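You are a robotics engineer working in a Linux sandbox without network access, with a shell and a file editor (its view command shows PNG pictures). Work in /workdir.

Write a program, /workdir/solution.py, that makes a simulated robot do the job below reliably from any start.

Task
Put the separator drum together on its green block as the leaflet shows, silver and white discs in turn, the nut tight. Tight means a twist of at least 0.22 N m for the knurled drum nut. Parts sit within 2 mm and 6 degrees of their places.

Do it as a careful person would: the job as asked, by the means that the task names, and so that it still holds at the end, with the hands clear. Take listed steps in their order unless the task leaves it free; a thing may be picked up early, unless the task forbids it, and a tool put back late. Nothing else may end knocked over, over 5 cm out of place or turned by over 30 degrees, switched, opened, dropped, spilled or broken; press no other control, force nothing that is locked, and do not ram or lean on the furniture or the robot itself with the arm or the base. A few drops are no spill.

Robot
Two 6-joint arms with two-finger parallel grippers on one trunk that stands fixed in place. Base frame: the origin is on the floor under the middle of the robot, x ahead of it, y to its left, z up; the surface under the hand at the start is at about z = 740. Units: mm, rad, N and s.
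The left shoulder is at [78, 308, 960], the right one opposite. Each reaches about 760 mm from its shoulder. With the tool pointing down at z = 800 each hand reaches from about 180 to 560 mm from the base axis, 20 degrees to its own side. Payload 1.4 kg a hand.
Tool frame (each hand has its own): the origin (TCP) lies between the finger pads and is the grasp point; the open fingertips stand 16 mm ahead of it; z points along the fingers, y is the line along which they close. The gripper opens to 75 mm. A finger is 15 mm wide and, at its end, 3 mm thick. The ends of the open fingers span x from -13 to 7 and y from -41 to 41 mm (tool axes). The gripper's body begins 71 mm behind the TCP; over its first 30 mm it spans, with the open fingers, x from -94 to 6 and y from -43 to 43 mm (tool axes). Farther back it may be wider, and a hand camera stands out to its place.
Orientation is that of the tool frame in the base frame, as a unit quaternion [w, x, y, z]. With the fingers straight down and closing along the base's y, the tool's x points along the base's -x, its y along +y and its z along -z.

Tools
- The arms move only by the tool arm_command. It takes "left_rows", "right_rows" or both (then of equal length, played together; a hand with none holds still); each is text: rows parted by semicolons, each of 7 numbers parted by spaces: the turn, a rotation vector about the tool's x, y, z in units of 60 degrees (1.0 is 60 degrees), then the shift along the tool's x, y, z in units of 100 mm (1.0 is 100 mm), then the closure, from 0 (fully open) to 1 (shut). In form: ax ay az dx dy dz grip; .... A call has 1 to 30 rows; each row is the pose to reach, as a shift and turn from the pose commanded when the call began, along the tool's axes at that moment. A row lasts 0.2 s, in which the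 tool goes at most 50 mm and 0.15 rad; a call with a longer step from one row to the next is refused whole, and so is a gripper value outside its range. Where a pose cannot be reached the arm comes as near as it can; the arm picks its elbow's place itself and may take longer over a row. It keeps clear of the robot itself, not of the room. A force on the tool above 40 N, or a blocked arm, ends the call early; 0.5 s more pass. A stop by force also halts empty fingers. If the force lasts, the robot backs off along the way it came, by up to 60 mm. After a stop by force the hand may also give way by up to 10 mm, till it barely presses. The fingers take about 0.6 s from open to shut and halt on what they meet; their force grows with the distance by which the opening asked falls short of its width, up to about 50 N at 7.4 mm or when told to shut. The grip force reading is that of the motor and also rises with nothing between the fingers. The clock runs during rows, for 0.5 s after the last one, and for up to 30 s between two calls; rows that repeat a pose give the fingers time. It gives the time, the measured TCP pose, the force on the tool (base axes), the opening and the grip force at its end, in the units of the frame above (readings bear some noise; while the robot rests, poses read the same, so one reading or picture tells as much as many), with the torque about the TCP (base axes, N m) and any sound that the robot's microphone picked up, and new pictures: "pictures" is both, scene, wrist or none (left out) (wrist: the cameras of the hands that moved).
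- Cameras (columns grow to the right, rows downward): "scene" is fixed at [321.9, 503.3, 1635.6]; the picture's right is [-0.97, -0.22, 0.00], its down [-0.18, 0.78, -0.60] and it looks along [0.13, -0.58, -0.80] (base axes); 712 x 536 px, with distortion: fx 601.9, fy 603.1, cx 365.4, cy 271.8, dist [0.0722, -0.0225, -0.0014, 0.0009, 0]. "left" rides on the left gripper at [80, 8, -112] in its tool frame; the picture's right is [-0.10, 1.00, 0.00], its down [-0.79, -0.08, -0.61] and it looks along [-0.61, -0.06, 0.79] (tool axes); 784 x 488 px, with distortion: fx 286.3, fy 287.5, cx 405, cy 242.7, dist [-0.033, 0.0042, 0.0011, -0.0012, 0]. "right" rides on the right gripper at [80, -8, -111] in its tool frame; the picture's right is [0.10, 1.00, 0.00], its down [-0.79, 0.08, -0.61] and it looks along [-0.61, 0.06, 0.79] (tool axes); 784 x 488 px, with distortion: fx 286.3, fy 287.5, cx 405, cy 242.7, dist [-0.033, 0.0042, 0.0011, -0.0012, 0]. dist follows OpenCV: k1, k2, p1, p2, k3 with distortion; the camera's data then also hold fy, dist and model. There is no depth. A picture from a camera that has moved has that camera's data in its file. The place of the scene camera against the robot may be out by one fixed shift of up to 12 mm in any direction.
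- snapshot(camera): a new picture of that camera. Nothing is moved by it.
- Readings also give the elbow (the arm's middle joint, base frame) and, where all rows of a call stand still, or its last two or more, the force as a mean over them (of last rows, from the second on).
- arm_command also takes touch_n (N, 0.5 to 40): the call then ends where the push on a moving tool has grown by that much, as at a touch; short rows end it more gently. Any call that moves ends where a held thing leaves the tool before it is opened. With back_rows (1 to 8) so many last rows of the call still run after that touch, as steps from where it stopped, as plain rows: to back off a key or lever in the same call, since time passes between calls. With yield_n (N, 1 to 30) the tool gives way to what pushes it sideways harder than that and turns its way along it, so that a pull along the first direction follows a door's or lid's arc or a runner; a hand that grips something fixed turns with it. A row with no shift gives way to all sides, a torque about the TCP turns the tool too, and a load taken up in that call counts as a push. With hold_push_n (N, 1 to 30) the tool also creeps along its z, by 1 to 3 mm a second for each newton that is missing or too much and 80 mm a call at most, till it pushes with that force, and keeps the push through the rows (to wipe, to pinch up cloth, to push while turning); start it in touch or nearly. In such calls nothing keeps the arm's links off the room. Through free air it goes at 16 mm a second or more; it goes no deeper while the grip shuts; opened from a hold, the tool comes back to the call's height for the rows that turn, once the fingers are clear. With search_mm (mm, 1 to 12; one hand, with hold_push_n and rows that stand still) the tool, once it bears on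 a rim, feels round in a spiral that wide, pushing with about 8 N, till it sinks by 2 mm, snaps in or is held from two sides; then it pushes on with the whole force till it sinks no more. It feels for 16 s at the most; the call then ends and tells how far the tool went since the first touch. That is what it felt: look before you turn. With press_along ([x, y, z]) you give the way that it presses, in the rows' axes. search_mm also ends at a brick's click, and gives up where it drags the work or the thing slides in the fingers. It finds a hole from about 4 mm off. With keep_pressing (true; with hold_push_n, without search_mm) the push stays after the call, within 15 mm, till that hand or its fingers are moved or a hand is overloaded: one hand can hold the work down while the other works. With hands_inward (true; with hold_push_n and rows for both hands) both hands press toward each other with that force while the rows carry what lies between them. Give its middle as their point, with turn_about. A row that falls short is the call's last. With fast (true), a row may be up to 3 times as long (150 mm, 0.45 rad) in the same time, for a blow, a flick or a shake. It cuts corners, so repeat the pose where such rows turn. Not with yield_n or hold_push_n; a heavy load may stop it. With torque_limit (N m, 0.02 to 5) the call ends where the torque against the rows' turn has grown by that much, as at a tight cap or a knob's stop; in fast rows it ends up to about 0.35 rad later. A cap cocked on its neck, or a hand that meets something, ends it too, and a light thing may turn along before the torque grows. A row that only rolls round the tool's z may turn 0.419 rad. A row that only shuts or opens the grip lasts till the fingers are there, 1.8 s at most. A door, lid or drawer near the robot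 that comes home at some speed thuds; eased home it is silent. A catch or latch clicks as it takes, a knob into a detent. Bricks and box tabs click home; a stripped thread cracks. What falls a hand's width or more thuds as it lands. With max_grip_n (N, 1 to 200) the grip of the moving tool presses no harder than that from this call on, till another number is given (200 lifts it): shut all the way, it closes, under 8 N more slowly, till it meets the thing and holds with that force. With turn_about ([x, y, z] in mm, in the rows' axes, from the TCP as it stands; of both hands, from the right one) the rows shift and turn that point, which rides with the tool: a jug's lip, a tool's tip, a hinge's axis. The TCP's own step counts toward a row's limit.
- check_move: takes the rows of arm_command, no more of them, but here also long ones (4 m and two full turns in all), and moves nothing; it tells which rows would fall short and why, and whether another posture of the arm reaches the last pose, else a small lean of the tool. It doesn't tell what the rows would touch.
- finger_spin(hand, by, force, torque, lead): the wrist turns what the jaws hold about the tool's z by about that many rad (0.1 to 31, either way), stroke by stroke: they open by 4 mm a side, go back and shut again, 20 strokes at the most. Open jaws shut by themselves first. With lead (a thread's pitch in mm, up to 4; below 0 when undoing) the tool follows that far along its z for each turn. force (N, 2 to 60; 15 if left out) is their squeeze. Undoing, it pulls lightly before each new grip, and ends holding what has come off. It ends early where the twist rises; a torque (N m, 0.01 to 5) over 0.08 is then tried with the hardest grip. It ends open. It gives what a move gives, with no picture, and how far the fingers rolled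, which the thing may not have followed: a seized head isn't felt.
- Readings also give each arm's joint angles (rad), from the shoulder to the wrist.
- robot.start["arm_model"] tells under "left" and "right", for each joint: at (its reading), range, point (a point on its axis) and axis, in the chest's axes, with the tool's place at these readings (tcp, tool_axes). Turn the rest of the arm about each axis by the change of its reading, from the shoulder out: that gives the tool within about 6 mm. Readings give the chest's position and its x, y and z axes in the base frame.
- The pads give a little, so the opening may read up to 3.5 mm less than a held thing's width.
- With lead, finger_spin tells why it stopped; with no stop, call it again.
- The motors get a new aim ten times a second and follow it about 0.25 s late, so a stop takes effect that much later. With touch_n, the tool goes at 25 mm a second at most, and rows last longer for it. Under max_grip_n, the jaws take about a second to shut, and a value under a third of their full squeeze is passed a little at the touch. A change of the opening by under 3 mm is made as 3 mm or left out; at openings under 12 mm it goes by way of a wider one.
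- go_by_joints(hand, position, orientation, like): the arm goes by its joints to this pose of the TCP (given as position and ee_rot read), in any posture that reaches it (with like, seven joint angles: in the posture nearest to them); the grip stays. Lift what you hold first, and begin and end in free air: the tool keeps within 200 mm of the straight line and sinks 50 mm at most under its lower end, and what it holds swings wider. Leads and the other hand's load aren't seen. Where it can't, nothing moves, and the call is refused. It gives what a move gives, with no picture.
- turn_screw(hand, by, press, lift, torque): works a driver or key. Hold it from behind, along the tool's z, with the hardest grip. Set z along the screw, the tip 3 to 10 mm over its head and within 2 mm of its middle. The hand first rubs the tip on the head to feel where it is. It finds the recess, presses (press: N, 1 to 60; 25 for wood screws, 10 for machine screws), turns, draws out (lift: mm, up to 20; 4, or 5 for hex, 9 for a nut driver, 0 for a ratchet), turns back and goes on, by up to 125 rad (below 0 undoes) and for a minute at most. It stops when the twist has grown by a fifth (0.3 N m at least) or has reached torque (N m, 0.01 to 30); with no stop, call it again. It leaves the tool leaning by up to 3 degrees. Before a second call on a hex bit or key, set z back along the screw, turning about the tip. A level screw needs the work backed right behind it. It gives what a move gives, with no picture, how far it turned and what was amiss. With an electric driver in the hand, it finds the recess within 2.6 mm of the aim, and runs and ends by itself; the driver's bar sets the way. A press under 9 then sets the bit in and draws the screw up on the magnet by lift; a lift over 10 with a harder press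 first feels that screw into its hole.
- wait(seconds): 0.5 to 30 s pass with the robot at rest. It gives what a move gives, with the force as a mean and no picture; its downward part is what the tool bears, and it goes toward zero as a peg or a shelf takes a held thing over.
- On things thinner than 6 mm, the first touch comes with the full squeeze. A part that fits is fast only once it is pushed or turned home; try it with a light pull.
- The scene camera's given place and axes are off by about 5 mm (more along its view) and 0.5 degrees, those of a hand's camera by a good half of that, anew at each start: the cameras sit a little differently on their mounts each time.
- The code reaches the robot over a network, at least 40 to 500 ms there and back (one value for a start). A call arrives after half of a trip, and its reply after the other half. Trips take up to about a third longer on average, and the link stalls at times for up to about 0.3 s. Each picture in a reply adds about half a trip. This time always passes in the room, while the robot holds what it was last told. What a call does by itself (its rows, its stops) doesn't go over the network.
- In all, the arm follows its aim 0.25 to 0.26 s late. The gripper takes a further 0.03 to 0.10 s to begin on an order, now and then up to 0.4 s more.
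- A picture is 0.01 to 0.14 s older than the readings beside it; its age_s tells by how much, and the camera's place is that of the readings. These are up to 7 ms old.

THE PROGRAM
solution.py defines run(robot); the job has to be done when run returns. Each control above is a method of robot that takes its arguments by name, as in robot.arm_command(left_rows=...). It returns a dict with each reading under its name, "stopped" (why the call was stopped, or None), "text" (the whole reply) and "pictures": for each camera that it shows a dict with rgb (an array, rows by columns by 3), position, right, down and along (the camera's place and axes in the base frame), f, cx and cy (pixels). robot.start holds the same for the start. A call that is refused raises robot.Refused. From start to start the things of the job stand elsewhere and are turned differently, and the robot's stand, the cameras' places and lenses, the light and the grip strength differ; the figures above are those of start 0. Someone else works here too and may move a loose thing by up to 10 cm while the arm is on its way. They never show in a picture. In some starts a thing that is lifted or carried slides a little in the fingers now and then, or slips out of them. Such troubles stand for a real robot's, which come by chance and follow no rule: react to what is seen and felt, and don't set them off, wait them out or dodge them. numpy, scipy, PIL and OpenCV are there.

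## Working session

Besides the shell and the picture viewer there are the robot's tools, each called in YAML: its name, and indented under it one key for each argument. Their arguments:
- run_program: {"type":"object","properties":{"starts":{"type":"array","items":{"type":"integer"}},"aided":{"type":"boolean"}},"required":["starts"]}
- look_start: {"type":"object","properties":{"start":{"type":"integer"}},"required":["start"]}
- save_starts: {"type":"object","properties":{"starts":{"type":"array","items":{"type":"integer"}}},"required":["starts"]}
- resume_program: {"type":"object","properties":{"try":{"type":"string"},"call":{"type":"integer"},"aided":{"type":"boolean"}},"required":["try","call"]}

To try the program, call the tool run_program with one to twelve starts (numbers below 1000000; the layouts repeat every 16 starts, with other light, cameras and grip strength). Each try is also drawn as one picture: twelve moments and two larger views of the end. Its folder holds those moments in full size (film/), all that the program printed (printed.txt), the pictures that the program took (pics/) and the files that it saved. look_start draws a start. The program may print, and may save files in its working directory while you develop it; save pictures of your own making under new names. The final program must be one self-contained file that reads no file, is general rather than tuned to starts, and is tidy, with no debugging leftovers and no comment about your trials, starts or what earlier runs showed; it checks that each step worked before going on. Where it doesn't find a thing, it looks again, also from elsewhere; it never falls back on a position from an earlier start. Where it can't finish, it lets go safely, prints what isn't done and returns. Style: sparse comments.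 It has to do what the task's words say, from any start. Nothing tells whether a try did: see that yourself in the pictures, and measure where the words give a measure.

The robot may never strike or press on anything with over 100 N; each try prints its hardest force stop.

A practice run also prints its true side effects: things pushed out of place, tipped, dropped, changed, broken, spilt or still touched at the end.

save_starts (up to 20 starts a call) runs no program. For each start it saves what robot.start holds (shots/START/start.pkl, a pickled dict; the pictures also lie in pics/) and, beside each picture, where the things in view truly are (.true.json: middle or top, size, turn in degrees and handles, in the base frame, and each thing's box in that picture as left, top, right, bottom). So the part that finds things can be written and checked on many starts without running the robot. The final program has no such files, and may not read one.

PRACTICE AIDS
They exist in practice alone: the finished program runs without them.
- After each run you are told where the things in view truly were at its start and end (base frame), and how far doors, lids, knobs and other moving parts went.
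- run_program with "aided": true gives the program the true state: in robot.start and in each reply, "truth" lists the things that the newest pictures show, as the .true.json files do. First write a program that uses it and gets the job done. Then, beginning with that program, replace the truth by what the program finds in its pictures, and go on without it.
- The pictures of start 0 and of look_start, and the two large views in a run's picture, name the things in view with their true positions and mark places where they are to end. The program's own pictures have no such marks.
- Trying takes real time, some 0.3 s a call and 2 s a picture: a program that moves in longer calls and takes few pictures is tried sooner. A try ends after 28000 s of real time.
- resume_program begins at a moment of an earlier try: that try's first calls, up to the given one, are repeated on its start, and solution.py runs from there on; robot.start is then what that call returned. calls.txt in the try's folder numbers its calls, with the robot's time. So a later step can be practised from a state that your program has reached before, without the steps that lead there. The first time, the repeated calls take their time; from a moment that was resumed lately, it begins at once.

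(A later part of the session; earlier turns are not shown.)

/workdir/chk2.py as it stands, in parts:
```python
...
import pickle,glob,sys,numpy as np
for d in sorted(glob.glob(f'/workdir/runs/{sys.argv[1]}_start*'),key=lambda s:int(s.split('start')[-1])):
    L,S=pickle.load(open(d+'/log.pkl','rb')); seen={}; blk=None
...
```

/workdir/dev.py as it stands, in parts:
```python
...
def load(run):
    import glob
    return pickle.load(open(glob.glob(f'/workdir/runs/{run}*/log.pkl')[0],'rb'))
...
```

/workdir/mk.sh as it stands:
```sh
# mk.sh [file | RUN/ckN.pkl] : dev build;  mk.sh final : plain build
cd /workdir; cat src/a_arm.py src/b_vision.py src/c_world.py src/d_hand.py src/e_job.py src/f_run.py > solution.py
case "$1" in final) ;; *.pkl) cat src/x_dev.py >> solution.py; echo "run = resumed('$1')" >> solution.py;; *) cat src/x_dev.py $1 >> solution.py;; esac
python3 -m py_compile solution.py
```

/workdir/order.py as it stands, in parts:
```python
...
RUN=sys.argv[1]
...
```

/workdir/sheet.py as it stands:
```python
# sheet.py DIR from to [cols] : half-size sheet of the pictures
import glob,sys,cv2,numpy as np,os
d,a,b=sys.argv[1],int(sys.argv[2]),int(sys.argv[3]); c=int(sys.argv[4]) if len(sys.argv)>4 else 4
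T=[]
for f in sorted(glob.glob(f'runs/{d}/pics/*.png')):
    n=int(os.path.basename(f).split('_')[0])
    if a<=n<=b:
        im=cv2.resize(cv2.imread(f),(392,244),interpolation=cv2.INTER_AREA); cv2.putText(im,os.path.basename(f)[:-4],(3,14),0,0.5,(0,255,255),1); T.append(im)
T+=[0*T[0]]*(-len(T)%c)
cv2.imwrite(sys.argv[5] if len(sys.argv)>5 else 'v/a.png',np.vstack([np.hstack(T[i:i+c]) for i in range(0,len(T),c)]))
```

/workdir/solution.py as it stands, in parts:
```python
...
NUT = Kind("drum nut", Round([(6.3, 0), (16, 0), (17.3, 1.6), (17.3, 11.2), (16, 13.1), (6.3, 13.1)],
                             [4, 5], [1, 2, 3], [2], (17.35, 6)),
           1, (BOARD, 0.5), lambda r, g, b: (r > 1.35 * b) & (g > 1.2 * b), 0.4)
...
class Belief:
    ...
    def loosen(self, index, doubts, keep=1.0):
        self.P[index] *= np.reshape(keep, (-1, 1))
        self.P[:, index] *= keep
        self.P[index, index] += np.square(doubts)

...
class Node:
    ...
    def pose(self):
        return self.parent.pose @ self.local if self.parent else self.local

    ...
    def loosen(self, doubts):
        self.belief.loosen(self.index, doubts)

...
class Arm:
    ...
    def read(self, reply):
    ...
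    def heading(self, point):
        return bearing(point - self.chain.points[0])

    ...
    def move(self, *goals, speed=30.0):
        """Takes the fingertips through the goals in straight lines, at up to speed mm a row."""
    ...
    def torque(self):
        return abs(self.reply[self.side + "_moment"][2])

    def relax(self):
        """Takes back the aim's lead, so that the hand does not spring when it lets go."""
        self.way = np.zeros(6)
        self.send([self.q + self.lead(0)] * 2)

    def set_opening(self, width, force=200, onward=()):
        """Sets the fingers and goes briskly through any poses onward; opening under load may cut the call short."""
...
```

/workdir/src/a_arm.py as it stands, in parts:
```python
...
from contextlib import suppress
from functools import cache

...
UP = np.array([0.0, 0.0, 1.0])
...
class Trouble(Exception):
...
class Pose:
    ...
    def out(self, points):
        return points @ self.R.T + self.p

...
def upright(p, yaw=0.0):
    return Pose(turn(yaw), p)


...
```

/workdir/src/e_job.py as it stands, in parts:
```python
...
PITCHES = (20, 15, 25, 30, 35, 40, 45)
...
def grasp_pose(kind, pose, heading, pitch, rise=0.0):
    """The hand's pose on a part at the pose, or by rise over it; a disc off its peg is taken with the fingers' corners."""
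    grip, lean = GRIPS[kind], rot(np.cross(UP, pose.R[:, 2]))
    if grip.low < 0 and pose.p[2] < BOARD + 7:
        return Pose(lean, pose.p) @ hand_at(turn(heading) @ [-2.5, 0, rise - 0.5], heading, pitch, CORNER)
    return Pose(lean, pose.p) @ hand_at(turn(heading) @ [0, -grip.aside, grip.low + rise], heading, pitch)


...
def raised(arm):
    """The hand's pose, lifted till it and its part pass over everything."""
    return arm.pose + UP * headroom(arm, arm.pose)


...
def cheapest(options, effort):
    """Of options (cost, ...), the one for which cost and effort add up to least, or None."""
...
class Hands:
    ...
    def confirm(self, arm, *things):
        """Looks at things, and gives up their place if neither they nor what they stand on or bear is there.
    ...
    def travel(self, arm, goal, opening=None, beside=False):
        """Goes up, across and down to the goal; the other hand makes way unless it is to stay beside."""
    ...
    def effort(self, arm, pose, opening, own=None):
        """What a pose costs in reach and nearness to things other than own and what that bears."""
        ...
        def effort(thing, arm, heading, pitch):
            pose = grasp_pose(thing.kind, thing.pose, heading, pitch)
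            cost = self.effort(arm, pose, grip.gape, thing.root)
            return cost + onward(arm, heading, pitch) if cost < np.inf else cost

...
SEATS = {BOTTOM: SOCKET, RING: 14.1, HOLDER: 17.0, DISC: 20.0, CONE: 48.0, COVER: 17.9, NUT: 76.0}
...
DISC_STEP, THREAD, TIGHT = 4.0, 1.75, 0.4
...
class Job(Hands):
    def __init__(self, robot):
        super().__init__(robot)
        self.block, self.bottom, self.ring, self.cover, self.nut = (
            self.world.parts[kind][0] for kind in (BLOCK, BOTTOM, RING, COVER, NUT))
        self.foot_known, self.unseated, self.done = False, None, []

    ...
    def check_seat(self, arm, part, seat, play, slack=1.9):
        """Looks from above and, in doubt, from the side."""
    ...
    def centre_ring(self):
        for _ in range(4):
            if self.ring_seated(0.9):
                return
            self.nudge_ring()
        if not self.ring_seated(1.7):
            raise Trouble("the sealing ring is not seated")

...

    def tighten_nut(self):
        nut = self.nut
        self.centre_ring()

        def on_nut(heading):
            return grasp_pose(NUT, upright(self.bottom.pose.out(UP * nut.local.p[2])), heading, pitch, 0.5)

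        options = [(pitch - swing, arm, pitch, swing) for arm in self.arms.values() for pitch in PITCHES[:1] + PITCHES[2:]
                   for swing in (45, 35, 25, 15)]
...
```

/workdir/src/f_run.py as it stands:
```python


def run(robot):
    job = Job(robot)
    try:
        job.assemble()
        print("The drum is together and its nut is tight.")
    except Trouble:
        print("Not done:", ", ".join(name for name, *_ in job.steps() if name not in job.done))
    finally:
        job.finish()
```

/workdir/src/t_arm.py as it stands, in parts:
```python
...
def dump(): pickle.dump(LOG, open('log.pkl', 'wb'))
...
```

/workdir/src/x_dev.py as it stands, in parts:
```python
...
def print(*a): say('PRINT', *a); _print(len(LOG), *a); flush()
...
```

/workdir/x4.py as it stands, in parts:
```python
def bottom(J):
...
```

View /workdir/v/a.png

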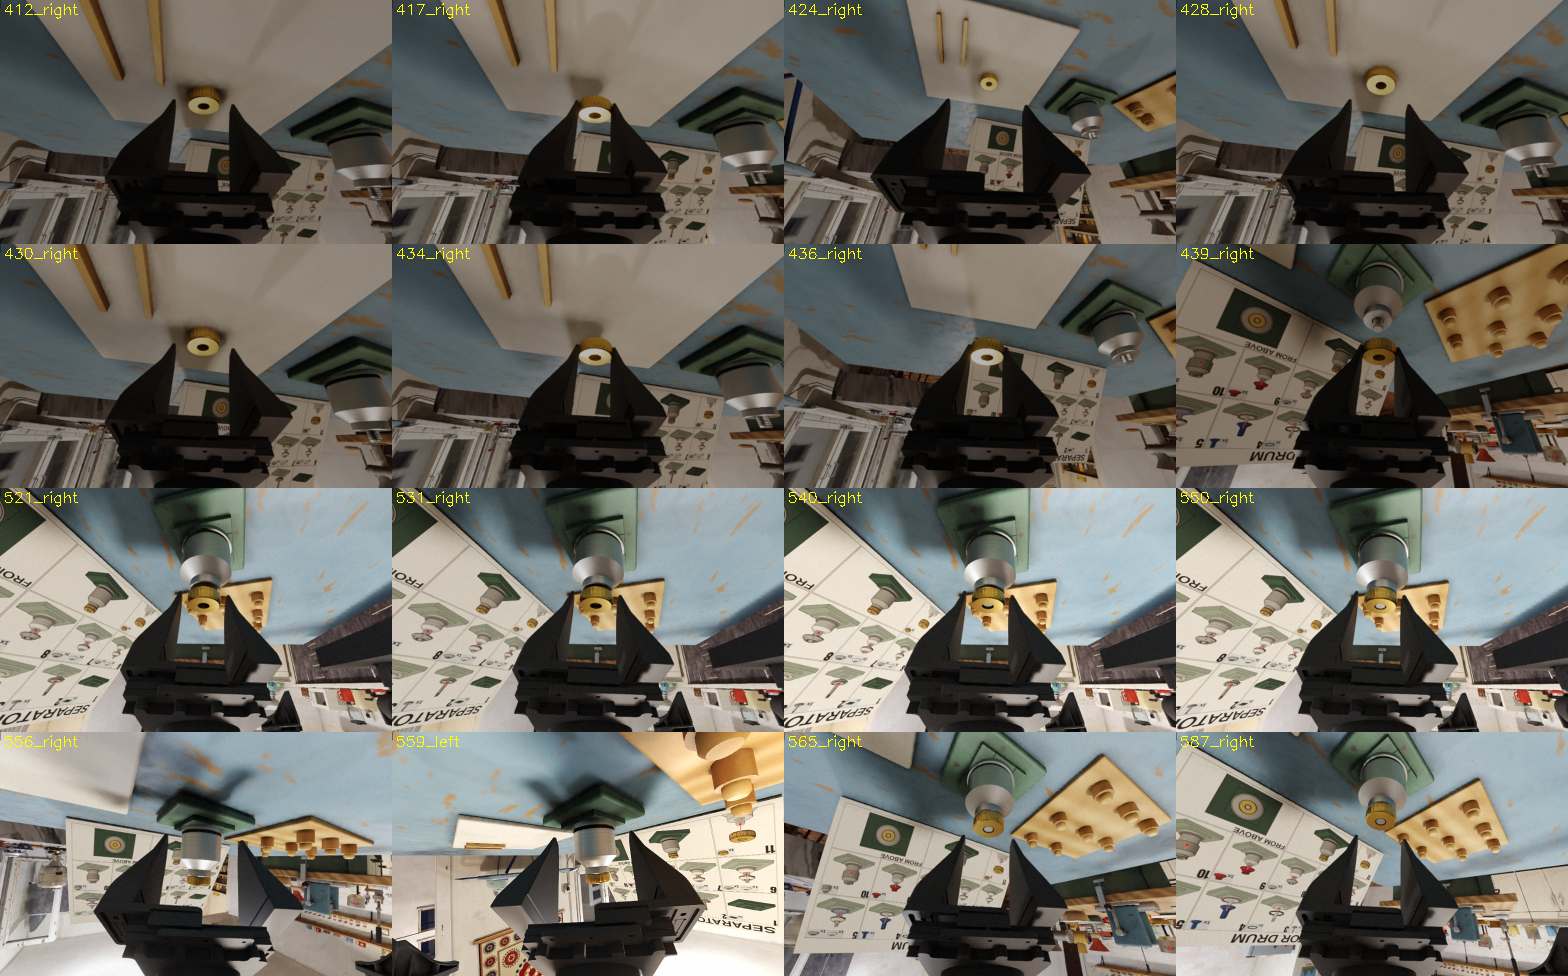

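```bash
cd /workdir && cat > ends.py <<'EOF'
# ends.py RUN : the last hand picture and the last film frame of each try, cropped
import glob,sys,cv2,numpy as np
T=[]
for d in sorted(glob.glob(f'runs/{sys.argv[1]}_start*')):
    a=cv2.imread(sorted(glob.glob(d+'/pics/*.png'))[-1])[0:260,290:530]
    b=cv2.resize(cv2.imread(sorted(glob.glob(d+'/film/*.png'))[-1]),(345,260),interpolation=cv2.INTER_AREA)
    im=np.hstack([b,a]); cv2.putText(im,d.split('start')[-1],(3,16),0,0.6,(0,255,255),2); T.append(im)
T+=[0*T[0]]*(-len(T)%3)
cv2.imwrite('v/a.png',np.vstack([np.hstack(T[i:i+3]) for i in range(0,len(T),3)]))
EOF
python3 ends.py 040
```

```text
(no output)
```

View /workdir/v/a.png

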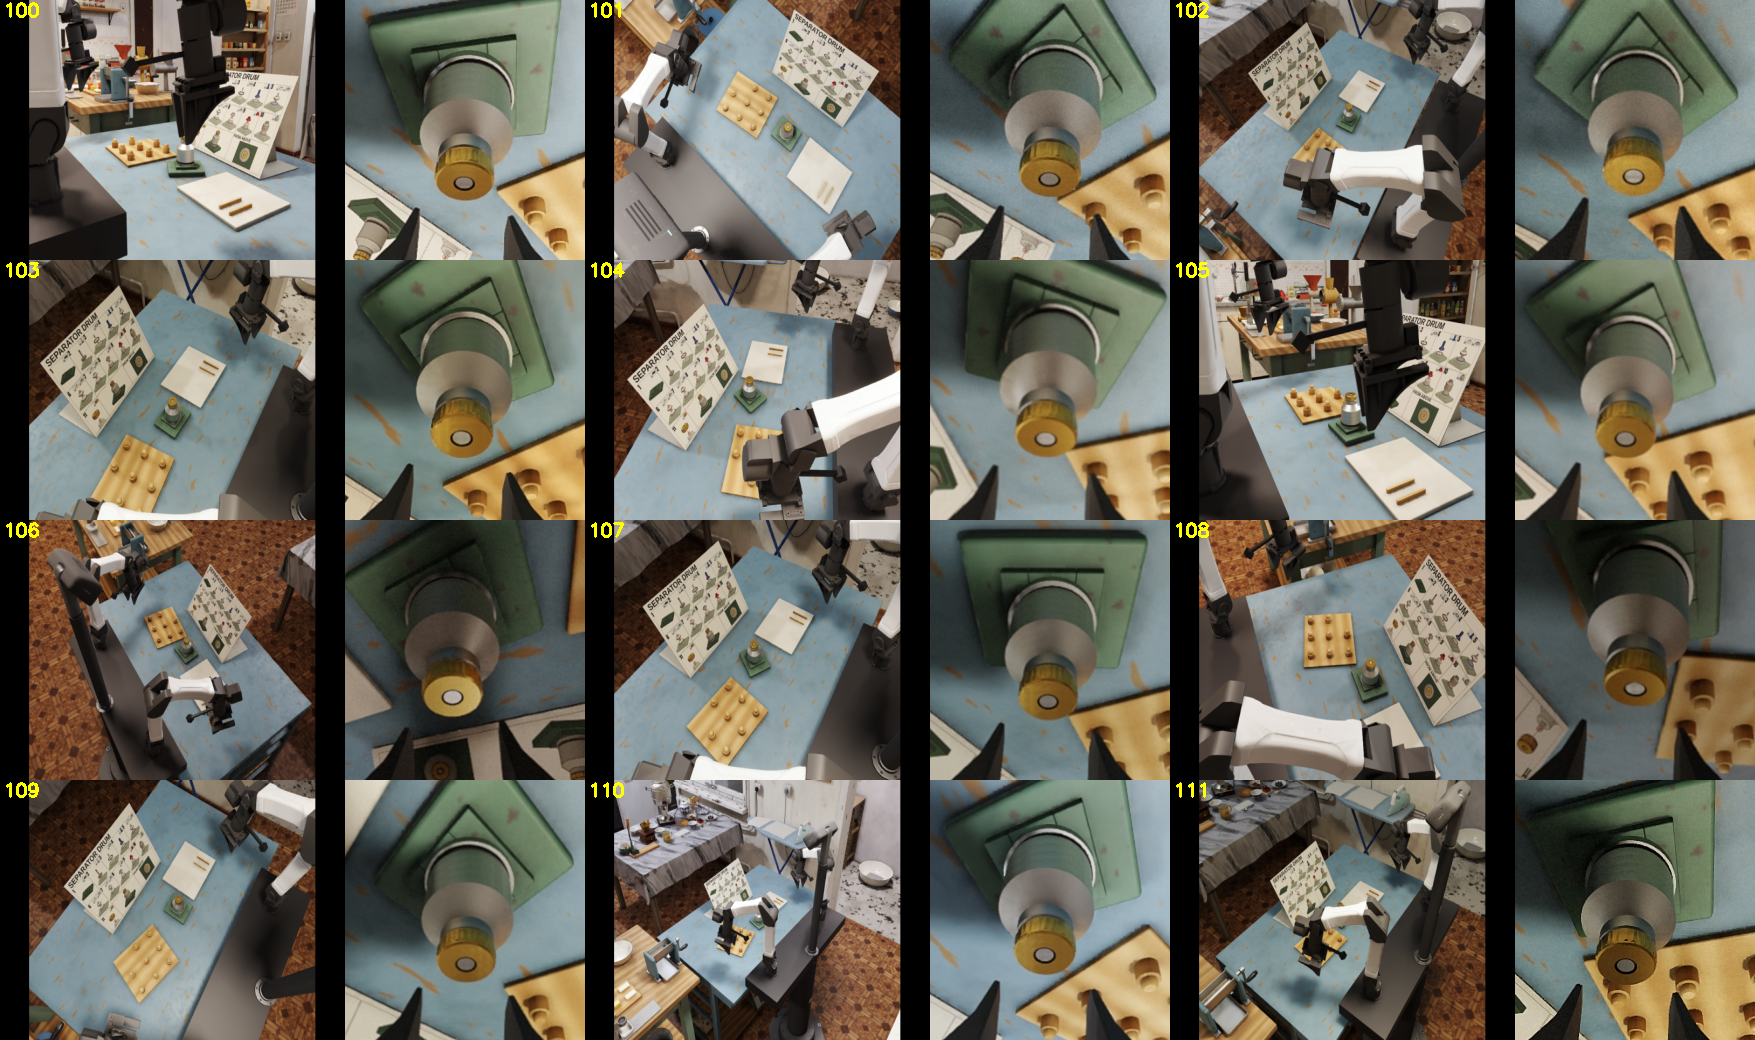

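```bash
cd /workdir && cat > e12.py <<'EOF'
import re
s=open('src/e_job.py').read()
i=s.index('    def tighten_nut(self):')
s=s[:i]+'''    def on_nut(self, pitch, heading):
        return grasp_pose(NUT, upright(self.bottom.pose.out(UP * self.nut.local.p[2])), heading, pitch, 0.5)

    def run_down(self, arm, pose_for, straight, swing):
        """Turns the nut stroke by stroke till it is down; returns the torque that it takes while it runs free."""
        nut, rows, torques = self.nut, int(swing / 3.7) + 1, []
        turning = straight + swing * np.r_[1 - (2 * np.arange(rows) + 1) / rows, -1]
        arm.move(pose_for(straight + swing), speed=45)
        for count in range(int(9 * 180 / swing)):
            nut.local.p[2] -= THREAD * swing / 180
            arm.set_opening(0, 20, map(pose_for, turning))
            torques.append(arm.torque())
            stiff = torques[-1] > np.median(torques) + 0.1
            arm.set_opening(46, 200, map(pose_for, 2 * straight - turning))
            if count % 4 == 3 or stiff:
                nut.loosen([0.2, 0.2, 0.5, 0, 0, 0])
                self.confirm(arm, nut)
            if nut.local.p[2] < SEATS[NUT] + (2 if stiff else -0.5):
                break
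        return min(np.median(torques), 0.2)

    def pull_tight(self, arm, pose_for, straight, swing, friction):
        """Turns on in short steps with the hardest grip; the twist that counts is one that four steps have reached."""
        twists = [0.0] * 4
        for _ in range(2):
            arm.move(pose_for(heading := straight + swing), speed=45)
            arm.set_opening(0)
            while sorted(twists)[-4] < TIGHT and heading > straight - swing:
                heading -= 2.5 if twists[-1] > 0.15 else 5
                arm.move(pose_for(heading), speed=5)
                twists.append(arm.torque() - friction)
            arm.relax()
            arm.set_opening(46)
            if sorted(twists)[-4] >= TIGHT:
                break
        return sorted(twists)[-4]

    def tighten_nut(self):
        nut = self.nut
        self.centre_ring()
        options = [(pitch - swing, arm, pitch, swing) for arm in self.arms.values() for pitch in PITCHES[:1] + PITCHES[2:]
                   for swing in (45, 35, 25, 15)]
        best = cheapest(options, lambda arm, pitch, swing: max(self.effort(
            arm, grasp_pose(NUT, nut.pose, arm.heading(nut.pose.p) + s, pitch), 48, self.block) for s in (swing, -swing)))
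        if not best:
            raise Trouble("the nut is out of reach")
        arm, pitch, swing = best
        pose_for, straight = partial(self.on_nut, pitch), arm.heading(nut.pose.p)
        self.travel(arm, pose_for(straight) + UP * 25, 48)
        self.confirm(arm, nut)
        arm.move(pose_for(straight), speed=8)
        friction = self.run_down(arm, pose_for, straight, swing)
        self.twist = self.pull_tight(arm, pose_for, straight, swing, friction)
        arm.move(raised(arm), speed=15)
        self.check_seat(arm, nut, SEATS[NUT], 0.5)
        if self.twist < 0.7 * TIGHT:
            raise Trouble("the nut is not tight")
'''
a='self.foot_known, self.unseated, self.done = False, None, []'
assert s.count(a)==1
s=s.replace(a,'self.foot_known, self.unseated, self.twist, self.done = False, None, 0.0, []')
open('src/e_job.py','w').write(s)
s=open('src/a_arm.py').read(); s=s.replace('from functools import cache','from functools import cache, partial'); open('src/a_arm.py','w').write(s)
s=open('src/f_run.py').read(); a='print("The drum is together and its nut is tight.")'; assert a in s
s=s.replace(a,'print(f"The drum is together, its nut tightened with {job.twist:.2f} N m.")'); open('src/f_run.py','w').write(s)
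EOF
grep -c "def pull_tight" src/e_job.py; grep -q "def pull_tight" src/e_job.py || python3 e12.py; sh mk.sh final && diff old/final_v1.py solution.py | grep -c '^[<>]'; tail -14 solution.py
python3 - <<'EOF'
import ast,re,builtins,symtable
src=open('/workdir/solution.py').read(); t=ast.parse(src)
defs=[n.name for n in ast.walk(t) if isinstance(n,(ast.FunctionDef,ast.ClassDef))]+[x.id for n in t.body if isinstance(n,ast.Assign) for g in n.targets for x in ast.walk(g) if isinstance(x,ast.Name)]+[a.asname or a.name for n in t.body if isinstance(n,(ast.Import,ast.ImportFrom)) for a in n.names]
print('unused:',[d for d in set(defs) if len(re.findall(r'\b'+d+r'\b',src))<2 and not d.startswith('__')])
top=symtable.symtable(src,'s','exec'); known={s.get_name() for s in top.get_symbols() if s.is_assigned() or s.is_imported() or s.is_namespace()}|set(dir(builtins))
def walk(tb):
    for s in tb.get_symbols():
        if s.is_global() and s.is_referenced() and s.get_name() not in known: print('undefined',tb.get_name(),s.get_name())
    for c in tb.get_children(): walk(c)
walk(top); print('longest line',max(map(len,src.splitlines())))
EOF
```

```text
0
70
        self.check_seat(arm, nut, SEATS[NUT], 0.5)
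        if self.twist < 0.7 * TIGHT:
            raise Trouble("the nut is not tight")


def run(robot):
    job = Job(robot)
    try:
        job.assemble()
        print(f"The drum is together, its nut tightened with {job.twist:.2f} N m.")
    except Trouble:
        print("Not done:", ", ".join(name for name, *_ in job.steps() if name not in job.done))
    finally:
        job.finish()
unused: ['run']
longest line 136
```

```bash
cd /workdir && cp solution.py old/final_v2.py
```

```text
(no output)
```

run_program:
  starts: [112,113,114,115,116,117,118,119,120,121,122,123]

```text
start 112: the program ran to its end; ended at 1030 s after 494 calls; force stops 0; side effects: none; picture: runs/041_start112/film.png
truly, at the start (base frame, mm): green drum block middle [454.0, -79.0, 752.0], turned -158.0 degrees; drum bottom middle [556.0, -270.0, 794.0], turned -19.0 degrees; rubber sealing ring middle [431.0, -356.0, 761.0], turned 1.0 degrees; disc holder middle [525.0, -354.0, 775.0], turned 1.0 degrees; silver disc middle [377.0, 134.0, 768.0], turned 2.0 degrees; white disc middle [380.0, 54.0, 768.0], turned 2.0 degrees; silver disc middle [449.0, 216.0, 768.0], turned 2.0 degrees; white disc middle [525.0, 139.0, 768.0], turned 2.0 degrees; silver disc middle [528.0, 59.0, 768.0], turned 2.0 degrees; white disc middle [454.0, 57.0, 768.0], turned 2.0 degrees; silver disc middle [375.0, 214.0, 768.0], turned 2.0 degrees; red dividing cone middle [451.0, 136.0, 773.0], turned 2.0 degrees; drum cover middle [391.0, -261.0, 779.0], turned -64.0 degrees; knurled drum nut middle [484.0, -293.0, 756.0], turned 1.0 degrees; white drying board middle [472.0, -295.0, 749.0], turned 1.0 degrees; noodle machine crank middle [574.0, 644.0, 927.0], turned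 to 0.0 degrees (shut 0.0, open 360.0)
truly, at the end (base frame, mm): green drum block middle [454.0, -79.0, 752.0], turned -158.0 degrees; drum bottom middle [454.0, -79.0, 800.0], turned 20.0 degrees; rubber sealing ring middle [453.0, -79.0, 772.0], turned 46.0 degrees; drum cover middle [453.0, -79.0, 803.0], turned -48.0 degrees; knurled drum nut middle [454.0, -79.0, 839.0], turned -15.0 degrees; white drying board middle [472.0, -295.0, 749.0], turned 1.0 degrees; peg board middle [452.0, 136.0, 760.0], turned 2.0 degrees; noodle machine crank middle [574.0, 644.0, 927.0], turned to 0.0 degrees (shut 0.0, open 360.0); noodle tray middle [560.0, 700.0, 852.0], turned 0.0 degrees
truly, parts that move: noodle machine crank turns from 0 (shut) to 360 (open) degrees: 0 at the start, 0 to 0 on the way, 0 at the end
the red cone is not where it was
The drum is together, its nut tightened with 0.40 N m.

start 113: the program ran to its end; ended at 1062 s after 495 calls; force stops 0; side effects: none; picture: runs/041_start113/film.png
truly, at the start (base frame, mm): green drum block middle [436.0, -62.0, 752.0], turned -2.0 degrees; drum bottom middle [520.0, -205.0, 794.0], turned -49.0 degrees; rubber sealing ring middle [443.0, -360.0, 761.0], turned 0.0 degrees; disc holder middle [537.0, -360.0, 775.0], turned 0.0 degrees; silver disc middle [375.0, 131.0, 768.0], turned 11.0 degrees; white disc middle [390.0, 52.0, 768.0], turned 11.0 degrees; silver disc middle [432.0, 223.0, 768.0], turned 11.0 degrees; white disc middle [520.0, 159.0, 768.0], turned 11.0 degrees; silver disc middle [535.0, 80.0, 768.0], turned 11.0 degrees; white disc middle [462.0, 66.0, 768.0], turned 11.0 degrees; silver disc middle [359.0, 209.0, 768.0], turned 11.0 degrees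; red dividing cone middle [447.0, 145.0, 773.0], turned 11.0 degrees; drum cover middle [387.0, -265.0, 779.0], turned 118.0 degrees; knurled drum nut middle [513.0, -283.0, 756.0], turned 76.0 degrees; noodle machine crank middle [574.0, 644.0, 927.0], turned to 0.0 degrees (shut 0.0, open 360.0); peg board middle [447.0, 145.0, 760.0], turned 11.0 degrees
truly, at the end (base frame, mm): green drum block middle [436.0, -62.0, 752.0], turned -2.0 degrees; drum bottom middle [436.0, -62.0, 800.0], turned -4.0 degrees; rubber sealing ring middle [436.0, -62.0, 772.0], turned 47.0 degrees; drum cover middle [436.0, -62.0, 803.0], turned 138.0 degrees; knurled drum nut middle [436.0, -62.0, 839.0], turned 88.0 degrees; white drying board middle [485.0, -300.0, 749.0], turned 0.0 degrees; peg board middle [447.0, 145.0, 760.0], turned 11.0 degrees; noodle machine crank middle [574.0, 644.0, 927.0], turned to 0.0 degrees (shut 0.0, open 360.0); noodle tray middle [560.0, 700.0, 852.0], turned 0.0 degrees
truly, parts that move: noodle machine crank turns from 0 (shut) to 360 (open) degrees: 0 at the start, 0 to 0 on the way, 0 at the end
The drum is together, its nut tightened with 0.43 N m.

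start 114: the program ran to its end; ended at 1451 s after 567 calls; force stops 0; side effects: none; picture: runs/041_start114/film.png
truly, at the start (base frame, mm): green drum block middle [445.0, 75.0, 752.0], turned -101.0 degrees; drum bottom middle [535.0, -56.0, 794.0], turned -30.0 degrees; rubber sealing ring middle [443.0, -210.0, 761.0], turned 0.0 degrees; disc holder middle [537.0, -210.0, 775.0], turned 0.0 degrees; silver disc middle [401.0, 306.0, 768.0], turned 18.0 degrees; white disc middle [426.0, 230.0, 768.0], turned 18.0 degrees; silver disc middle [447.0, 405.0, 768.0], turned 18.0 degrees; white disc middle [542.0, 352.0, 768.0], turned 18.0 degrees; silver disc middle [567.0, 276.0, 768.0], turned 18.0 degrees; white disc middle [496.0, 253.0, 768.0], turned 18.0 degrees; silver disc middle [376.0, 382.0, 768.0], turned 18.0 degrees; red dividing cone middle [472.0, 329.0, 773.0], turned 18.0 degrees; drum cover middle [439.0, -88.0, 779.0], turned 0.0 degrees; knurled drum nut middle [497.0, -148.0, 756.0], turned 0.0 degrees; peg board middle [472.0, 329.0, 760.0], turned 18.0 degrees; noodle machine crank middle [574.0, 794.0, 927.0], turned to 0.0 degrees (shut 0.0, open 360.0)
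truly, at the end (base frame, mm): green drum block middle [445.0, 75.0, 752.0], turned -102.0 degrees; drum bottom middle [445.0, 75.0, 800.0], turned -14.0 degrees; rubber sealing ring middle [445.0, 75.0, 772.0], turned 30.0 degrees; drum cover middle [446.0, 75.0, 803.0], turned 2.0 degrees; knurled drum nut middle [445.0, 75.0, 839.0], turned -22.0 degrees; peg board middle [472.0, 329.0, 760.0], turned 18.0 degrees; white drying board middle [485.0, -150.0, 749.0], turned 0.0 degrees
truly, parts that move: noodle machine crank turns from 0 (shut) to 360 (open) degrees: 0 at the start, 0 to 0 on the way, 0 at the end
The drum is together, its nut tightened with 0.41 N m.

start 115: the program ran to its end; ended at 1096 s after 493 calls; force stops 0; side effects: none; picture: runs/041_start115/film.png
truly, at the start (base frame, mm): green drum block middle [486.0, 83.0, 752.0], turned 11.0 degrees; drum bottom middle [537.0, -84.0, 794.0], turned 12.0 degrees; rubber sealing ring middle [443.0, -210.0, 761.0], turned 0.0 degrees; disc holder middle [537.0, -210.0, 775.0], turned 0.0 degrees; silver disc middle [370.0, 302.0, 768.0], turned -3.0 degrees; white disc middle [366.0, 222.0, 768.0], turned -3.0 degrees; silver disc middle [449.0, 377.0, 768.0], turned -3.0 degrees; white disc middle [518.0, 293.0, 768.0], turned -3.0 degrees; silver disc middle [513.0, 213.0, 768.0], turned -3.0 degrees; white disc middle [439.0, 218.0, 768.0], turned -3.0 degrees; silver disc middle [375.0, 382.0, 768.0], turned -3.0 degrees; red dividing cone middle [444.0, 298.0, 773.0], turned -3.0 degrees; drum cover middle [391.0, -88.0, 779.0], turned 95.0 degrees; knurled drum nut middle [497.0, -148.0, 756.0], turned 0.0 degrees; peg board middle [444.0, 298.0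, 760.0], turned -3.0 degrees; white drying board middle [485.0, -150.0, 749.0], turned 0.0 degrees
truly, at the end (base frame, mm): green drum block middle [486.0, 83.0, 752.0], turned 11.0 degrees; drum bottom middle [486.0, 83.0, 800.0], turned 9.0 degrees; rubber sealing ring middle [486.0, 84.0, 772.0], turned 27.0 degrees; drum cover middle [485.0, 84.0, 803.0], turned 111.0 degrees; knurled drum nut middle [486.0, 83.0, 839.0], turned -27.0 degrees; peg board middle [444.0, 298.0, 760.0], turned -3.0 degrees; white drying board middle [485.0, -150.0, 749.0], turned 0.0 degrees
The drum is together, its nut tightened with 0.43 N m.

start 116: the program ran to its end; ended at 1156 s after 571 calls; force stops 0; side effects: none; picture: runs/041_start116/film.png
truly, at the start (base frame, mm): green drum block middle [537.0, -83.0, 752.0], turned 153.0 degrees; drum bottom middle [617.0, -224.0, 794.0], turned 176.0 degrees; rubber sealing ring middle [493.0, -360.0, 761.0], turned 0.0 degrees; disc holder middle [587.0, -360.0, 775.0], turned 0.0 degrees; silver disc middle [417.0, 163.0, 768.0], turned -2.0 degrees; white disc middle [414.0, 83.0, 768.0], turned -2.0 degrees; silver disc middle [493.0, 240.0, 768.0], turned -2.0 degrees; white disc middle [564.0, 158.0, 768.0], turned -2.0 degrees; silver disc middle [562.0, 78.0, 768.0], turned -2.0 degrees; white disc middle [488.0, 80.0, 768.0], turned -2.0 degrees; silver disc middle [420.0, 243.0, 768.0], turned -2.0 degrees; red dividing cone middle [491.0, 160.0, 773.0], turned -2.0 degrees; drum cover middle [461.0, -273.0, 779.0], turned 178.0 degrees; knurled drum nut middle [560.0, -307.0, 756.0], turned -175.0 degrees; white drying board middle [535.0, -300.0, 749.0], turned 0.0 degrees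; peg board middle [491.0, 160.0, 760.0], turned -2.0 degrees
truly, at the end (base frame, mm): green drum block middle [537.0, -83.0, 752.0], turned 153.0 degrees; drum bottom middle [537.0, -83.0, 800.0], turned 151.0 degrees; rubber sealing ring middle [537.0, -83.0, 772.0], turned 38.0 degrees; drum cover middle [536.0, -83.0, 803.0], turned -167.0 degrees; knurled drum nut middle [537.0, -83.0, 839.0], turned -165.0 degrees; white drying board middle [535.0, -300.0, 749.0], turned 0.0 degrees; peg board middle [491.0, 160.0, 760.0], turned -2.0 degrees; noodle machine crank middle [624.0, 644.0, 927.0], turned to 0.0 degrees (shut 0.0, open 360.0); noodle tray middle [610.0, 700.0, 852.0], turned 0.0 degrees
truly, parts that move: noodle machine crank turns from 0 (shut) to 360 (open) degrees: 0 at the start, 0 to 0 on the way, 0 at the end
The drum is together, its nut tightened with 0.41 N m.

start 117: the program ran to its end; ended at 1152 s after 530 calls; force stops 0; side effects: none; picture: runs/041_start117/film.png
truly, at the start (base frame, mm): green drum block middle [508.0, -23.0, 752.0], turned -86.0 degrees; drum bottom middle [529.0, -177.0, 794.0], turned 16.0 degrees; rubber sealing ring middle [444.0, -310.0, 761.0], turned 4.0 degrees; disc holder middle [434.0, -242.0, 775.0], turned -177.0 degrees; silver disc middle [406.0, 194.0, 768.0], turned 10.0 degrees; white disc middle [419.0, 116.0, 768.0], turned 10.0 degrees; silver disc middle [465.0, 286.0, 768.0], turned 10.0 degrees; white disc middle [551.0, 220.0, 768.0], turned 10.0 degrees; silver disc middle [565.0, 141.0, 768.0], turned 10.0 degrees; white disc middle [492.0, 128.0, 768.0], turned 10.0 degrees; silver disc middle [392.0, 273.0, 768.0], turned 10.0 degrees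; red dividing cone middle [479.0, 207.0, 773.0], turned 10.0 degrees; drum cover middle [445.0, -403.0, 769.0], turned -3.0 degrees; knurled drum nut middle [538.0, -267.0, 756.0], turned -149.0 degrees; white drying board middle [482.0, -247.0, 749.0], turned 4.0 degrees; peg board middle [479.0, 207.0, 760.0], turned 10.0 degrees
truly, at the end (base frame, mm): green drum block middle [508.0, -23.0, 752.0], turned -86.0 degrees; drum bottom middle [508.0, -23.0, 800.0], turned 2.0 degrees; rubber sealing ring middle [509.0, -23.0, 772.0], turned 37.0 degrees; drum cover middle [508.0, -23.0, 803.0], turned 33.0 degrees; knurled drum nut middle [508.0, -23.0, 839.0], turned -172.0 degrees; white drying board middle [482.0, -247.0, 749.0], turned 4.0 degrees; peg board middle [479.0, 207.0, 760.0], turned 10.0 degrees
The drum is together, its nut tightened with 0.43 N m.

start 118: the program ran to its end; ended at 1138 s after 529 calls; force stops 0; side effects: none; picture: runs/041_start118/film.png
truly, at the start (base frame, mm): green drum block middle [497.0, -37.0, 752.0], turned -83.0 degrees; drum bottom middle [632.0, 15.0, 784.0], turned 92.0 degrees; rubber sealing ring middle [493.0, -310.0, 761.0], turned 0.0 degrees; disc holder middle [587.0, -310.0, 775.0], turned 0.0 degrees; silver disc middle [446.0, 222.0, 768.0], turned -4.0 degrees; white disc middle [441.0, 142.0, 768.0], turned -4.0 degrees; silver disc middle [525.0, 297.0, 768.0], turned -4.0 degrees; white disc middle [594.0, 212.0, 768.0], turned -4.0 degrees; silver disc middle [588.0, 132.0, 768.0], turned -4.0 degrees; white disc middle [514.0, 137.0, 768.0], turned -4.0 degrees; silver disc middle [451.0, 302.0, 768.0], turned -4.0 degrees; red dividing cone middle [520.0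, 217.0, 773.0], turned -4.0 degrees; drum cover middle [489.0, -188.0, 779.0], turned 0.0 degrees; knurled drum nut middle [547.0, -248.0, 756.0], turned 0.0 degrees; white drying board middle [535.0, -250.0, 749.0], turned 0.0 degrees; noodle machine crank middle [624.0, 694.0, 927.0], turned to 0.0 degrees (shut 0.0, open 360.0)
truly, at the end (base frame, mm): green drum block middle [497.0, -37.0, 752.0], turned -83.0 degrees; drum bottom middle [497.0, -37.0, 800.0], turned 95.0 degrees; rubber sealing ring middle [497.0, -38.0, 772.0], turned 37.0 degrees; drum cover middle [496.0, -38.0, 803.0], turned 12.0 degrees; knurled drum nut middle [497.0, -37.0, 839.0], turned 7.0 degrees; white drying board middle [535.0, -250.0, 749.0], turned 0.0 degrees; peg board middle [520.0, 217.0, 760.0], turned -4.0 degrees; noodle machine crank middle [624.0, 694.0, 927.0], turned to 0.0 degrees (shut 0.0, open 360.0)
truly, parts that move: noodle machine crank turns from 0 (shut) to 360 (open) degrees: 0 at the start, 0 to 0 on the way, 0 at the end
the disc holder is not where it was
The drum is together, its nut tightened with 0.42 N m.

start 119: the program ran to its end; ended at 1187 s after 505 calls; force stops 0; side effects: none; picture: runs/041_start119/film.png
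truly, at the start (base frame, mm): green drum block middle [456.0, -82.0, 752.0], turned -92.0 degrees; drum bottom middle [537.0, -234.0, 794.0], turned 12.0 degrees; rubber sealing ring middle [443.0, -360.0, 761.0], turned 0.0 degrees; disc holder middle [537.0, -360.0, 775.0], turned 0.0 degrees; silver disc middle [385.0, 157.0, 768.0], turned 7.0 degrees; white disc middle [395.0, 78.0, 768.0], turned 7.0 degrees; silver disc middle [448.0, 246.0, 768.0], turned 7.0 degrees; white disc middle [531.0, 177.0, 768.0], turned 7.0 degrees; silver disc middle [542.0, 97.0, 768.0], turned 7.0 degrees; white disc middle [468.0, 88.0, 768.0], turned 7.0 degrees; silver disc middle [374.0, 237.0, 768.0], turned 7.0 degrees; red dividing cone middle [458.0, 167.0, 773.0], turned 7.0 degrees; drum cover middle [439.0, -238.0, 779.0], turned 0.0 degrees; knurled drum nut middle [497.0, -298.0, 756.0], turned 0.0 degrees; white drying board middle [485.0, -300.0, 749.0], turned 0.0 degrees; noodle machine crank middle [574.0, 644.0, 927.0], turned to 0.0 degrees (shut 0.0, open 360.0)
truly, at the end (base frame, mm): green drum block middle [456.0, -82.0, 752.0], turned -92.0 degrees; drum bottom middle [456.0, -82.0, 800.0], turned -4.0 degrees; rubber sealing ring middle [456.0, -82.0, 772.0], turned 42.0 degrees; drum cover middle [456.0, -82.0, 803.0], turned 12.0 degrees; knurled drum nut middle [456.0, -82.0, 839.0], turned -25.0 degrees; white drying board middle [485.0, -300.0, 749.0], turned 0.0 degrees; peg board middle [458.0, 167.0, 760.0], turned 7.0 degrees; noodle machine crank middle [574.0, 644.0, 927.0], turned to 0.0 degrees (shut 0.0, open 360.0); noodle tray middle [560.0, 700.0, 852.0], turned 0.0 degrees
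truly, parts that move: noodle machine crank turns from 0 (shut) to 360 (open) degrees: 0 at the start, 0 to 0 on the way, 0 at the end
the disc holder is not where it was
The drum is together, its nut tightened with 0.40 N m.

start 120: the program ran to its end; ended at 1301 s after 551 calls; force stops 0; side effects: none; picture: runs/041_start120/film.png
truly, at the start (base frame, mm): green drum block middle [516.0, -34.0, 752.0], turned -36.0 degrees; drum bottom middle [537.0, -184.0, 794.0], turned 12.0 degrees; rubber sealing ring middle [443.0, -310.0, 761.0], turned 0.0 degrees; disc holder middle [537.0, -310.0, 775.0], turned 0.0 degrees; silver disc middle [363.0, 209.0, 768.0], turned 3.0 degrees; white disc middle [367.0, 129.0, 768.0], turned 3.0 degrees; silver disc middle [433.0, 293.0, 768.0], turned 3.0 degrees; white disc middle [511.0, 217.0, 768.0], turned 3.0 degrees; silver disc middle [515.0, 137.0, 768.0], turned 3.0 degrees; white disc middle [441.0, 133.0, 768.0], turned 3.0 degrees; silver disc middle [359.0, 289.0, 768.0], turned 3.0 degrees; red dividing cone middle [437.0, 213.0, 773.0], turned 3.0 degrees; drum cover middle [419.0, -214.0, 779.0], turned 75.0 degrees; knurled drum nut middle [497.0, -248.0, 756.0], turned 0.0 degrees; white drying board middle [485.0, -250.0, 749.0], turned 0.0 degrees; peg board middle [437.0, 213.0, 760.0], turned 3.0 degrees
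truly, at the end (base frame, mm): green drum block middle [516.0, -34.0, 752.0], turned -36.0 degrees; drum bottom middle [516.0, -34.0, 800.0], turned 52.0 degrees; rubber sealing ring middle [516.0, -34.0, 772.0], turned 29.0 degrees; drum cover middle [517.0, -34.0, 803.0], turned 79.0 degrees; knurled drum nut middle [516.0, -34.0, 839.0], turned -28.0 degrees; peg board middle [437.0, 213.0, 760.0], turned 3.0 degrees; white drying board middle [485.0, -250.0, 749.0], turned 0.0 degrees; noodle machine crank middle [574.0, 694.0, 927.0], turned to 0.0 degrees (shut 0.0, open 360.0)
truly, parts that move: noodle machine crank turns from 0 (shut) to 360 (open) degrees: 0 at the start, 0 to 0 on the way, 0 at the end
The drum is together, its nut tightened with 0.46 N m.

start 121: the program ran to its end; ended at 1210 s after 533 calls; force stops 0; side effects: none; picture: runs/041_start121/film.png
truly, at the start (base frame, mm): green drum block middle [464.0, -71.0, 752.0], turned -89.0 degrees; drum bottom middle [515.0, -204.0, 794.0], turned 105.0 degrees; rubber sealing ring middle [443.0, -360.0, 761.0], turned 0.0 degrees; disc holder middle [537.0, -360.0, 775.0], turned 0.0 degrees; silver disc middle [381.0, 156.0, 768.0], turned -2.0 degrees; white disc middle [378.0, 76.0, 768.0], turned -2.0 degrees; silver disc middle [458.0, 233.0, 768.0], turned -2.0 degrees; white disc middle [529.0, 151.0, 768.0], turned -2.0 degrees; silver disc middle [526.0, 71.0, 768.0], turned -2.0 degrees; white disc middle [452.0, 74.0, 768.0], turned -2.0 degrees; silver disc middle [384.0, 236.0, 768.0], turned -2.0 degrees; red dividing cone middle [455.0, 154.0, 773.0], turned -2.0 degrees; drum cover middle [402.0, -238.0, 779.0], turned -140.0 degrees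; knurled drum nut middle [497.0, -298.0, 756.0], turned 0.0 degrees; noodle machine crank middle [574.0, 644.0, 927.0], turned to 0.0 degrees (shut 0.0, open 360.0); white drying board middle [485.0, -300.0, 749.0], turned 0.0 degrees
truly, at the end (base frame, mm): green drum block middle [464.0, -71.0, 752.0], turned -89.0 degrees; drum bottom middle [464.0, -71.0, 800.0], turned 89.0 degrees; rubber sealing ring middle [463.0, -71.0, 772.0], turned 46.0 degrees; drum cover middle [464.0, -72.0, 803.0], turned -125.0 degrees; knurled drum nut middle [464.0, -71.0, 839.0], turned 13.0 degrees; white drying board middle [485.0, -300.0, 749.0], turned 0.0 degrees; peg board middle [455.0, 153.0, 760.0], turned -2.0 degrees; noodle machine crank middle [574.0, 644.0, 927.0], turned to 0.0 degrees (shut 0.0, open 360.0)
truly, parts that move: noodle machine crank turns from 0 (shut) to 360 (open) degrees: 0 at the start, 0 to 0 on the way, 0 at the end
The drum is together, its nut tightened with 0.46 N m.

start 122: the program ran to its end; ended at 1094 s after 494 calls; force stops 0; side effects: none; picture: runs/041_start122/film.png
truly, at the start (base frame, mm): green drum block middle [502.0, 73.0, 752.0], turned -86.0 degrees; drum bottom middle [529.0, -55.0, 794.0], turned -120.0 degrees; rubber sealing ring middle [443.0, -210.0, 761.0], turned 0.0 degrees; disc holder middle [537.0, -210.0, 775.0], turned 0.0 degrees; silver disc middle [408.0, 298.0, 768.0], turned -9.0 degrees; white disc middle [396.0, 219.0, 768.0], turned -9.0 degrees; silver disc middle [493.0, 366.0, 768.0], turned -9.0 degrees; white disc middle [554.0, 276.0, 768.0], turned -9.0 degrees; silver disc middle [542.0, 197.0, 768.0], turned -9.0 degrees; white disc middle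 [469.0, 208.0, 768.0], turned -9.0 degrees; silver disc middle [420.0, 377.0, 768.0], turned -9.0 degrees; red dividing cone middle [481.0, 287.0, 773.0], turned -9.0 degrees; drum cover middle [445.0, -304.0, 774.0], turned 71.0 degrees; knurled drum nut middle [497.0, -148.0, 756.0], turned 0.0 degrees; white drying board middle [485.0, -150.0, 749.0], turned 0.0 degrees; peg board middle [481.0, 287.0, 760.0], turned -9.0 degrees
truly, at the end (base frame, mm): green drum block middle [502.0, 73.0, 752.0], turned -87.0 degrees; drum bottom middle [502.0, 73.0, 800.0], turned -89.0 degrees; rubber sealing ring middle [502.0, 74.0, 772.0], turned 35.0 degrees; drum cover middle [503.0, 73.0, 803.0], turned 106.0 degrees; knurled drum nut middle [502.0, 73.0, 839.0], turned 5.0 degrees; peg board middle [481.0, 287.0, 760.0], turned -8.0 degrees; white drying board middle [485.0, -150.0, 749.0], turned 0.0 degrees
The drum is together, its nut tightened with 0.48 N m.

start 123: the program ran to its end; ended at 1103 s after 515 calls; force stops 0; side effects: none; picture: runs/041_start123/film.png
truly, at the start (base frame, mm): green drum block middle [511.0, -120.0, 752.0], turned 149.0 degrees; drum bottom middle [544.0, -256.0, 794.0], turned -65.0 degrees; rubber sealing ring middle [443.0, -410.0, 761.0], turned 0.0 degrees; disc holder middle [537.0, -410.0, 775.0], turned 0.0 degrees; silver disc middle [400.0, 135.0, 768.0], turned -8.0 degrees; white disc middle [389.0, 56.0, 768.0], turned -8.0 degrees; silver disc middle [484.0, 204.0, 768.0], turned -8.0 degrees; white disc middle [547.0, 115.0, 768.0], turned -8.0 degrees; silver disc middle [536.0, 35.0, 768.0], turned -8.0 degrees; white disc middle [462.0, 46.0, 768.0], turned -8.0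 degrees; silver disc middle [411.0, 214.0, 768.0], turned -8.0 degrees; red dividing cone middle [473.0, 125.0, 773.0], turned -8.0 degrees; drum cover middle [358.0, -296.0, 774.0], turned 7.0 degrees; knurled drum nut middle [529.0, -342.0, 756.0], turned 148.0 degrees; noodle tray middle [560.0, 650.0, 852.0], turned 0.0 degrees; white drying board middle [485.0, -350.0, 749.0], turned 0.0 degrees
truly, at the end (base frame, mm): green drum block middle [511.0, -120.0, 752.0], turned 149.0 degrees; drum bottom middle [511.0, -120.0, 800.0], turned -33.0 degrees; rubber sealing ring middle [512.0, -120.0, 772.0], turned 45.0 degrees; drum cover middle [510.0, -120.0, 803.0], turned 19.0 degrees; knurled drum nut middle [511.0, -120.0, 839.0], turned 131.0 degrees; white drying board middle [485.0, -350.0, 749.0], turned 0.0 degrees; peg board middle [474.0, 125.0, 760.0], turned -8.0 degrees
truly, parts that move: noodle machine crank turns from 0 (shut) to 360 (open) degrees: 0 at the start, 0 to 0 on the way, 0 at the end
the disc holder is not where it was
stopped in row 9 (right hand): the held thing left the tool; the commanded pose is now the measured one
the drum nut is not in the fingers
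The drum is together, its nut tightened with 0.41 N m.
```

```bash
cd /workdir; python3 - <<'EOF'
import json
T=json.load(open('truth_040.json'))
N={"112":{"block":[454,-79],"discs":[[377,134],[380,54],[449,216],[525,139],[528,59],[454,57],[375,214],[451,136]]},
"113":{"block":[436,-62],"discs":[[375,131],[390,52],[432,223],[520,159],[535,80],[462,66],[359,209],[447,145]]},
"114":{"block":[445,75],"discs":[[401,306],[426,230],[447,405],[542,352],[567,276],[496,253],[376,382],[472,329]]},
"115":{"block":[486,83],"discs":[[370,302],[366,222],[449,377],[518,293],[513,213],[439,218],[375,382],[444,298]]}}
for s in range(116,124): N[str(s)]=T[str(s-16)]
json.dump(N,open('truth_041.json','w'))
EOF
timeout 300 python3 order.py 041 && cp v/a.png v/order41.png && python3 ends.py 041 && cp v/a.png v/ends41.png; cmp solution.py runs/041_start112/solution.py && echo same-file
for s in 112 118 119 123; do echo $s $(ls runs/041_start$s/pics/*.png | xargs -n1 basename | sed 's/_right.png/r/;s/_left.png/l/' | head -75 | tail -52); done
```

```text
112 SWSWSWSR [6, 1, 0, 5, 2, 3, 4, 7]
113 SWSWSWSR [6, 1, 0, 5, 2, 3, 4, 7]
114 SWSWSWSR [6, 1, 0, 5, 2, 3, 4, 7]
115 SWSWSWSR [0, 1, 6, 5, 2, 3, 4, 7]
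116 SWSWSWSR [6, 1, 0, 5, 2, 3, 4, 7]
117 SWSWSWSR [6, 1, 0, 5, 2, 3, 4, 7]
118 SWSWSWSR [6, 1, 0, 5, 2, 3, 4, 7]
119 SWSWSWSR [6, 1, 0, 5, 2, 3, 4, 7]
120 SWSWSWSR [6, 1, 0, 3, 2, 5, 4, 7]
121 SWSWSWSR [6, 1, 0, 5, 2, 3, 4, 7]
122 SWSWSWSR [0, 1, 6, 5, 2, 3, 4, 7]
123 SWSWSWSR [0, 1, 4, 5, 6, 3, 2, 7]
same-file
112 078r 083r 086r 096r 101r 104r 108r 111r 114r 119r 132r 137l 139l 144l 146l 150l 153l 155l 164l 170r 172r 177r 179r 181r 185r 187r 194r 199l 202l 206l 208l 210l 217l 222l 231l 237r 239r 243r 245r 247r 251r 253r 259r 264l 266l 270l 272l 276l 279l 283l 291l 295l
118 088r 091r 093r 096r 102r 113r 115r 120r 124r 135r 139r 144r 149r 151r 155r 158r 160r 166r 177r 182l 184l 188l 190l 194l 198l 202l 213l 217l 220l 224l 226l 228l 233l 235l 244l 248l 250l 255l 257l 259l 263l 265l 273l 277l 279l 284l 286l 288l 291l 293l 301l 305l
119 079r 085r 095r 098r 101r 110r 115r 119r 124r 126r 131r 133r 136r 141r 151r 162r 167l 169l 174l 176l 180l 183l 185l 193l 199r 201r 205r 207r 210r 214r 218r 227r 229l 231l 236l 238l 241l 245l 247l 255l 260l 262l 266l 268l 271l 274l 276l 283l 290l 292l 294l 298l
123 081r 083r 088r 098r 102l 106r 108r 117r 121r 126r 131r 133r 138r 140r 143r 148r 159r 164r 166r 171r 173r 175r 180r 182r 195r 200r 202r 206r 209r 211r 215r 218r 227r 232r 234r 238r 240r 242r 246r 248r 250r 256r 261r 263r 268r 270r 273r 279r 283r 290r 294l 296l
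```

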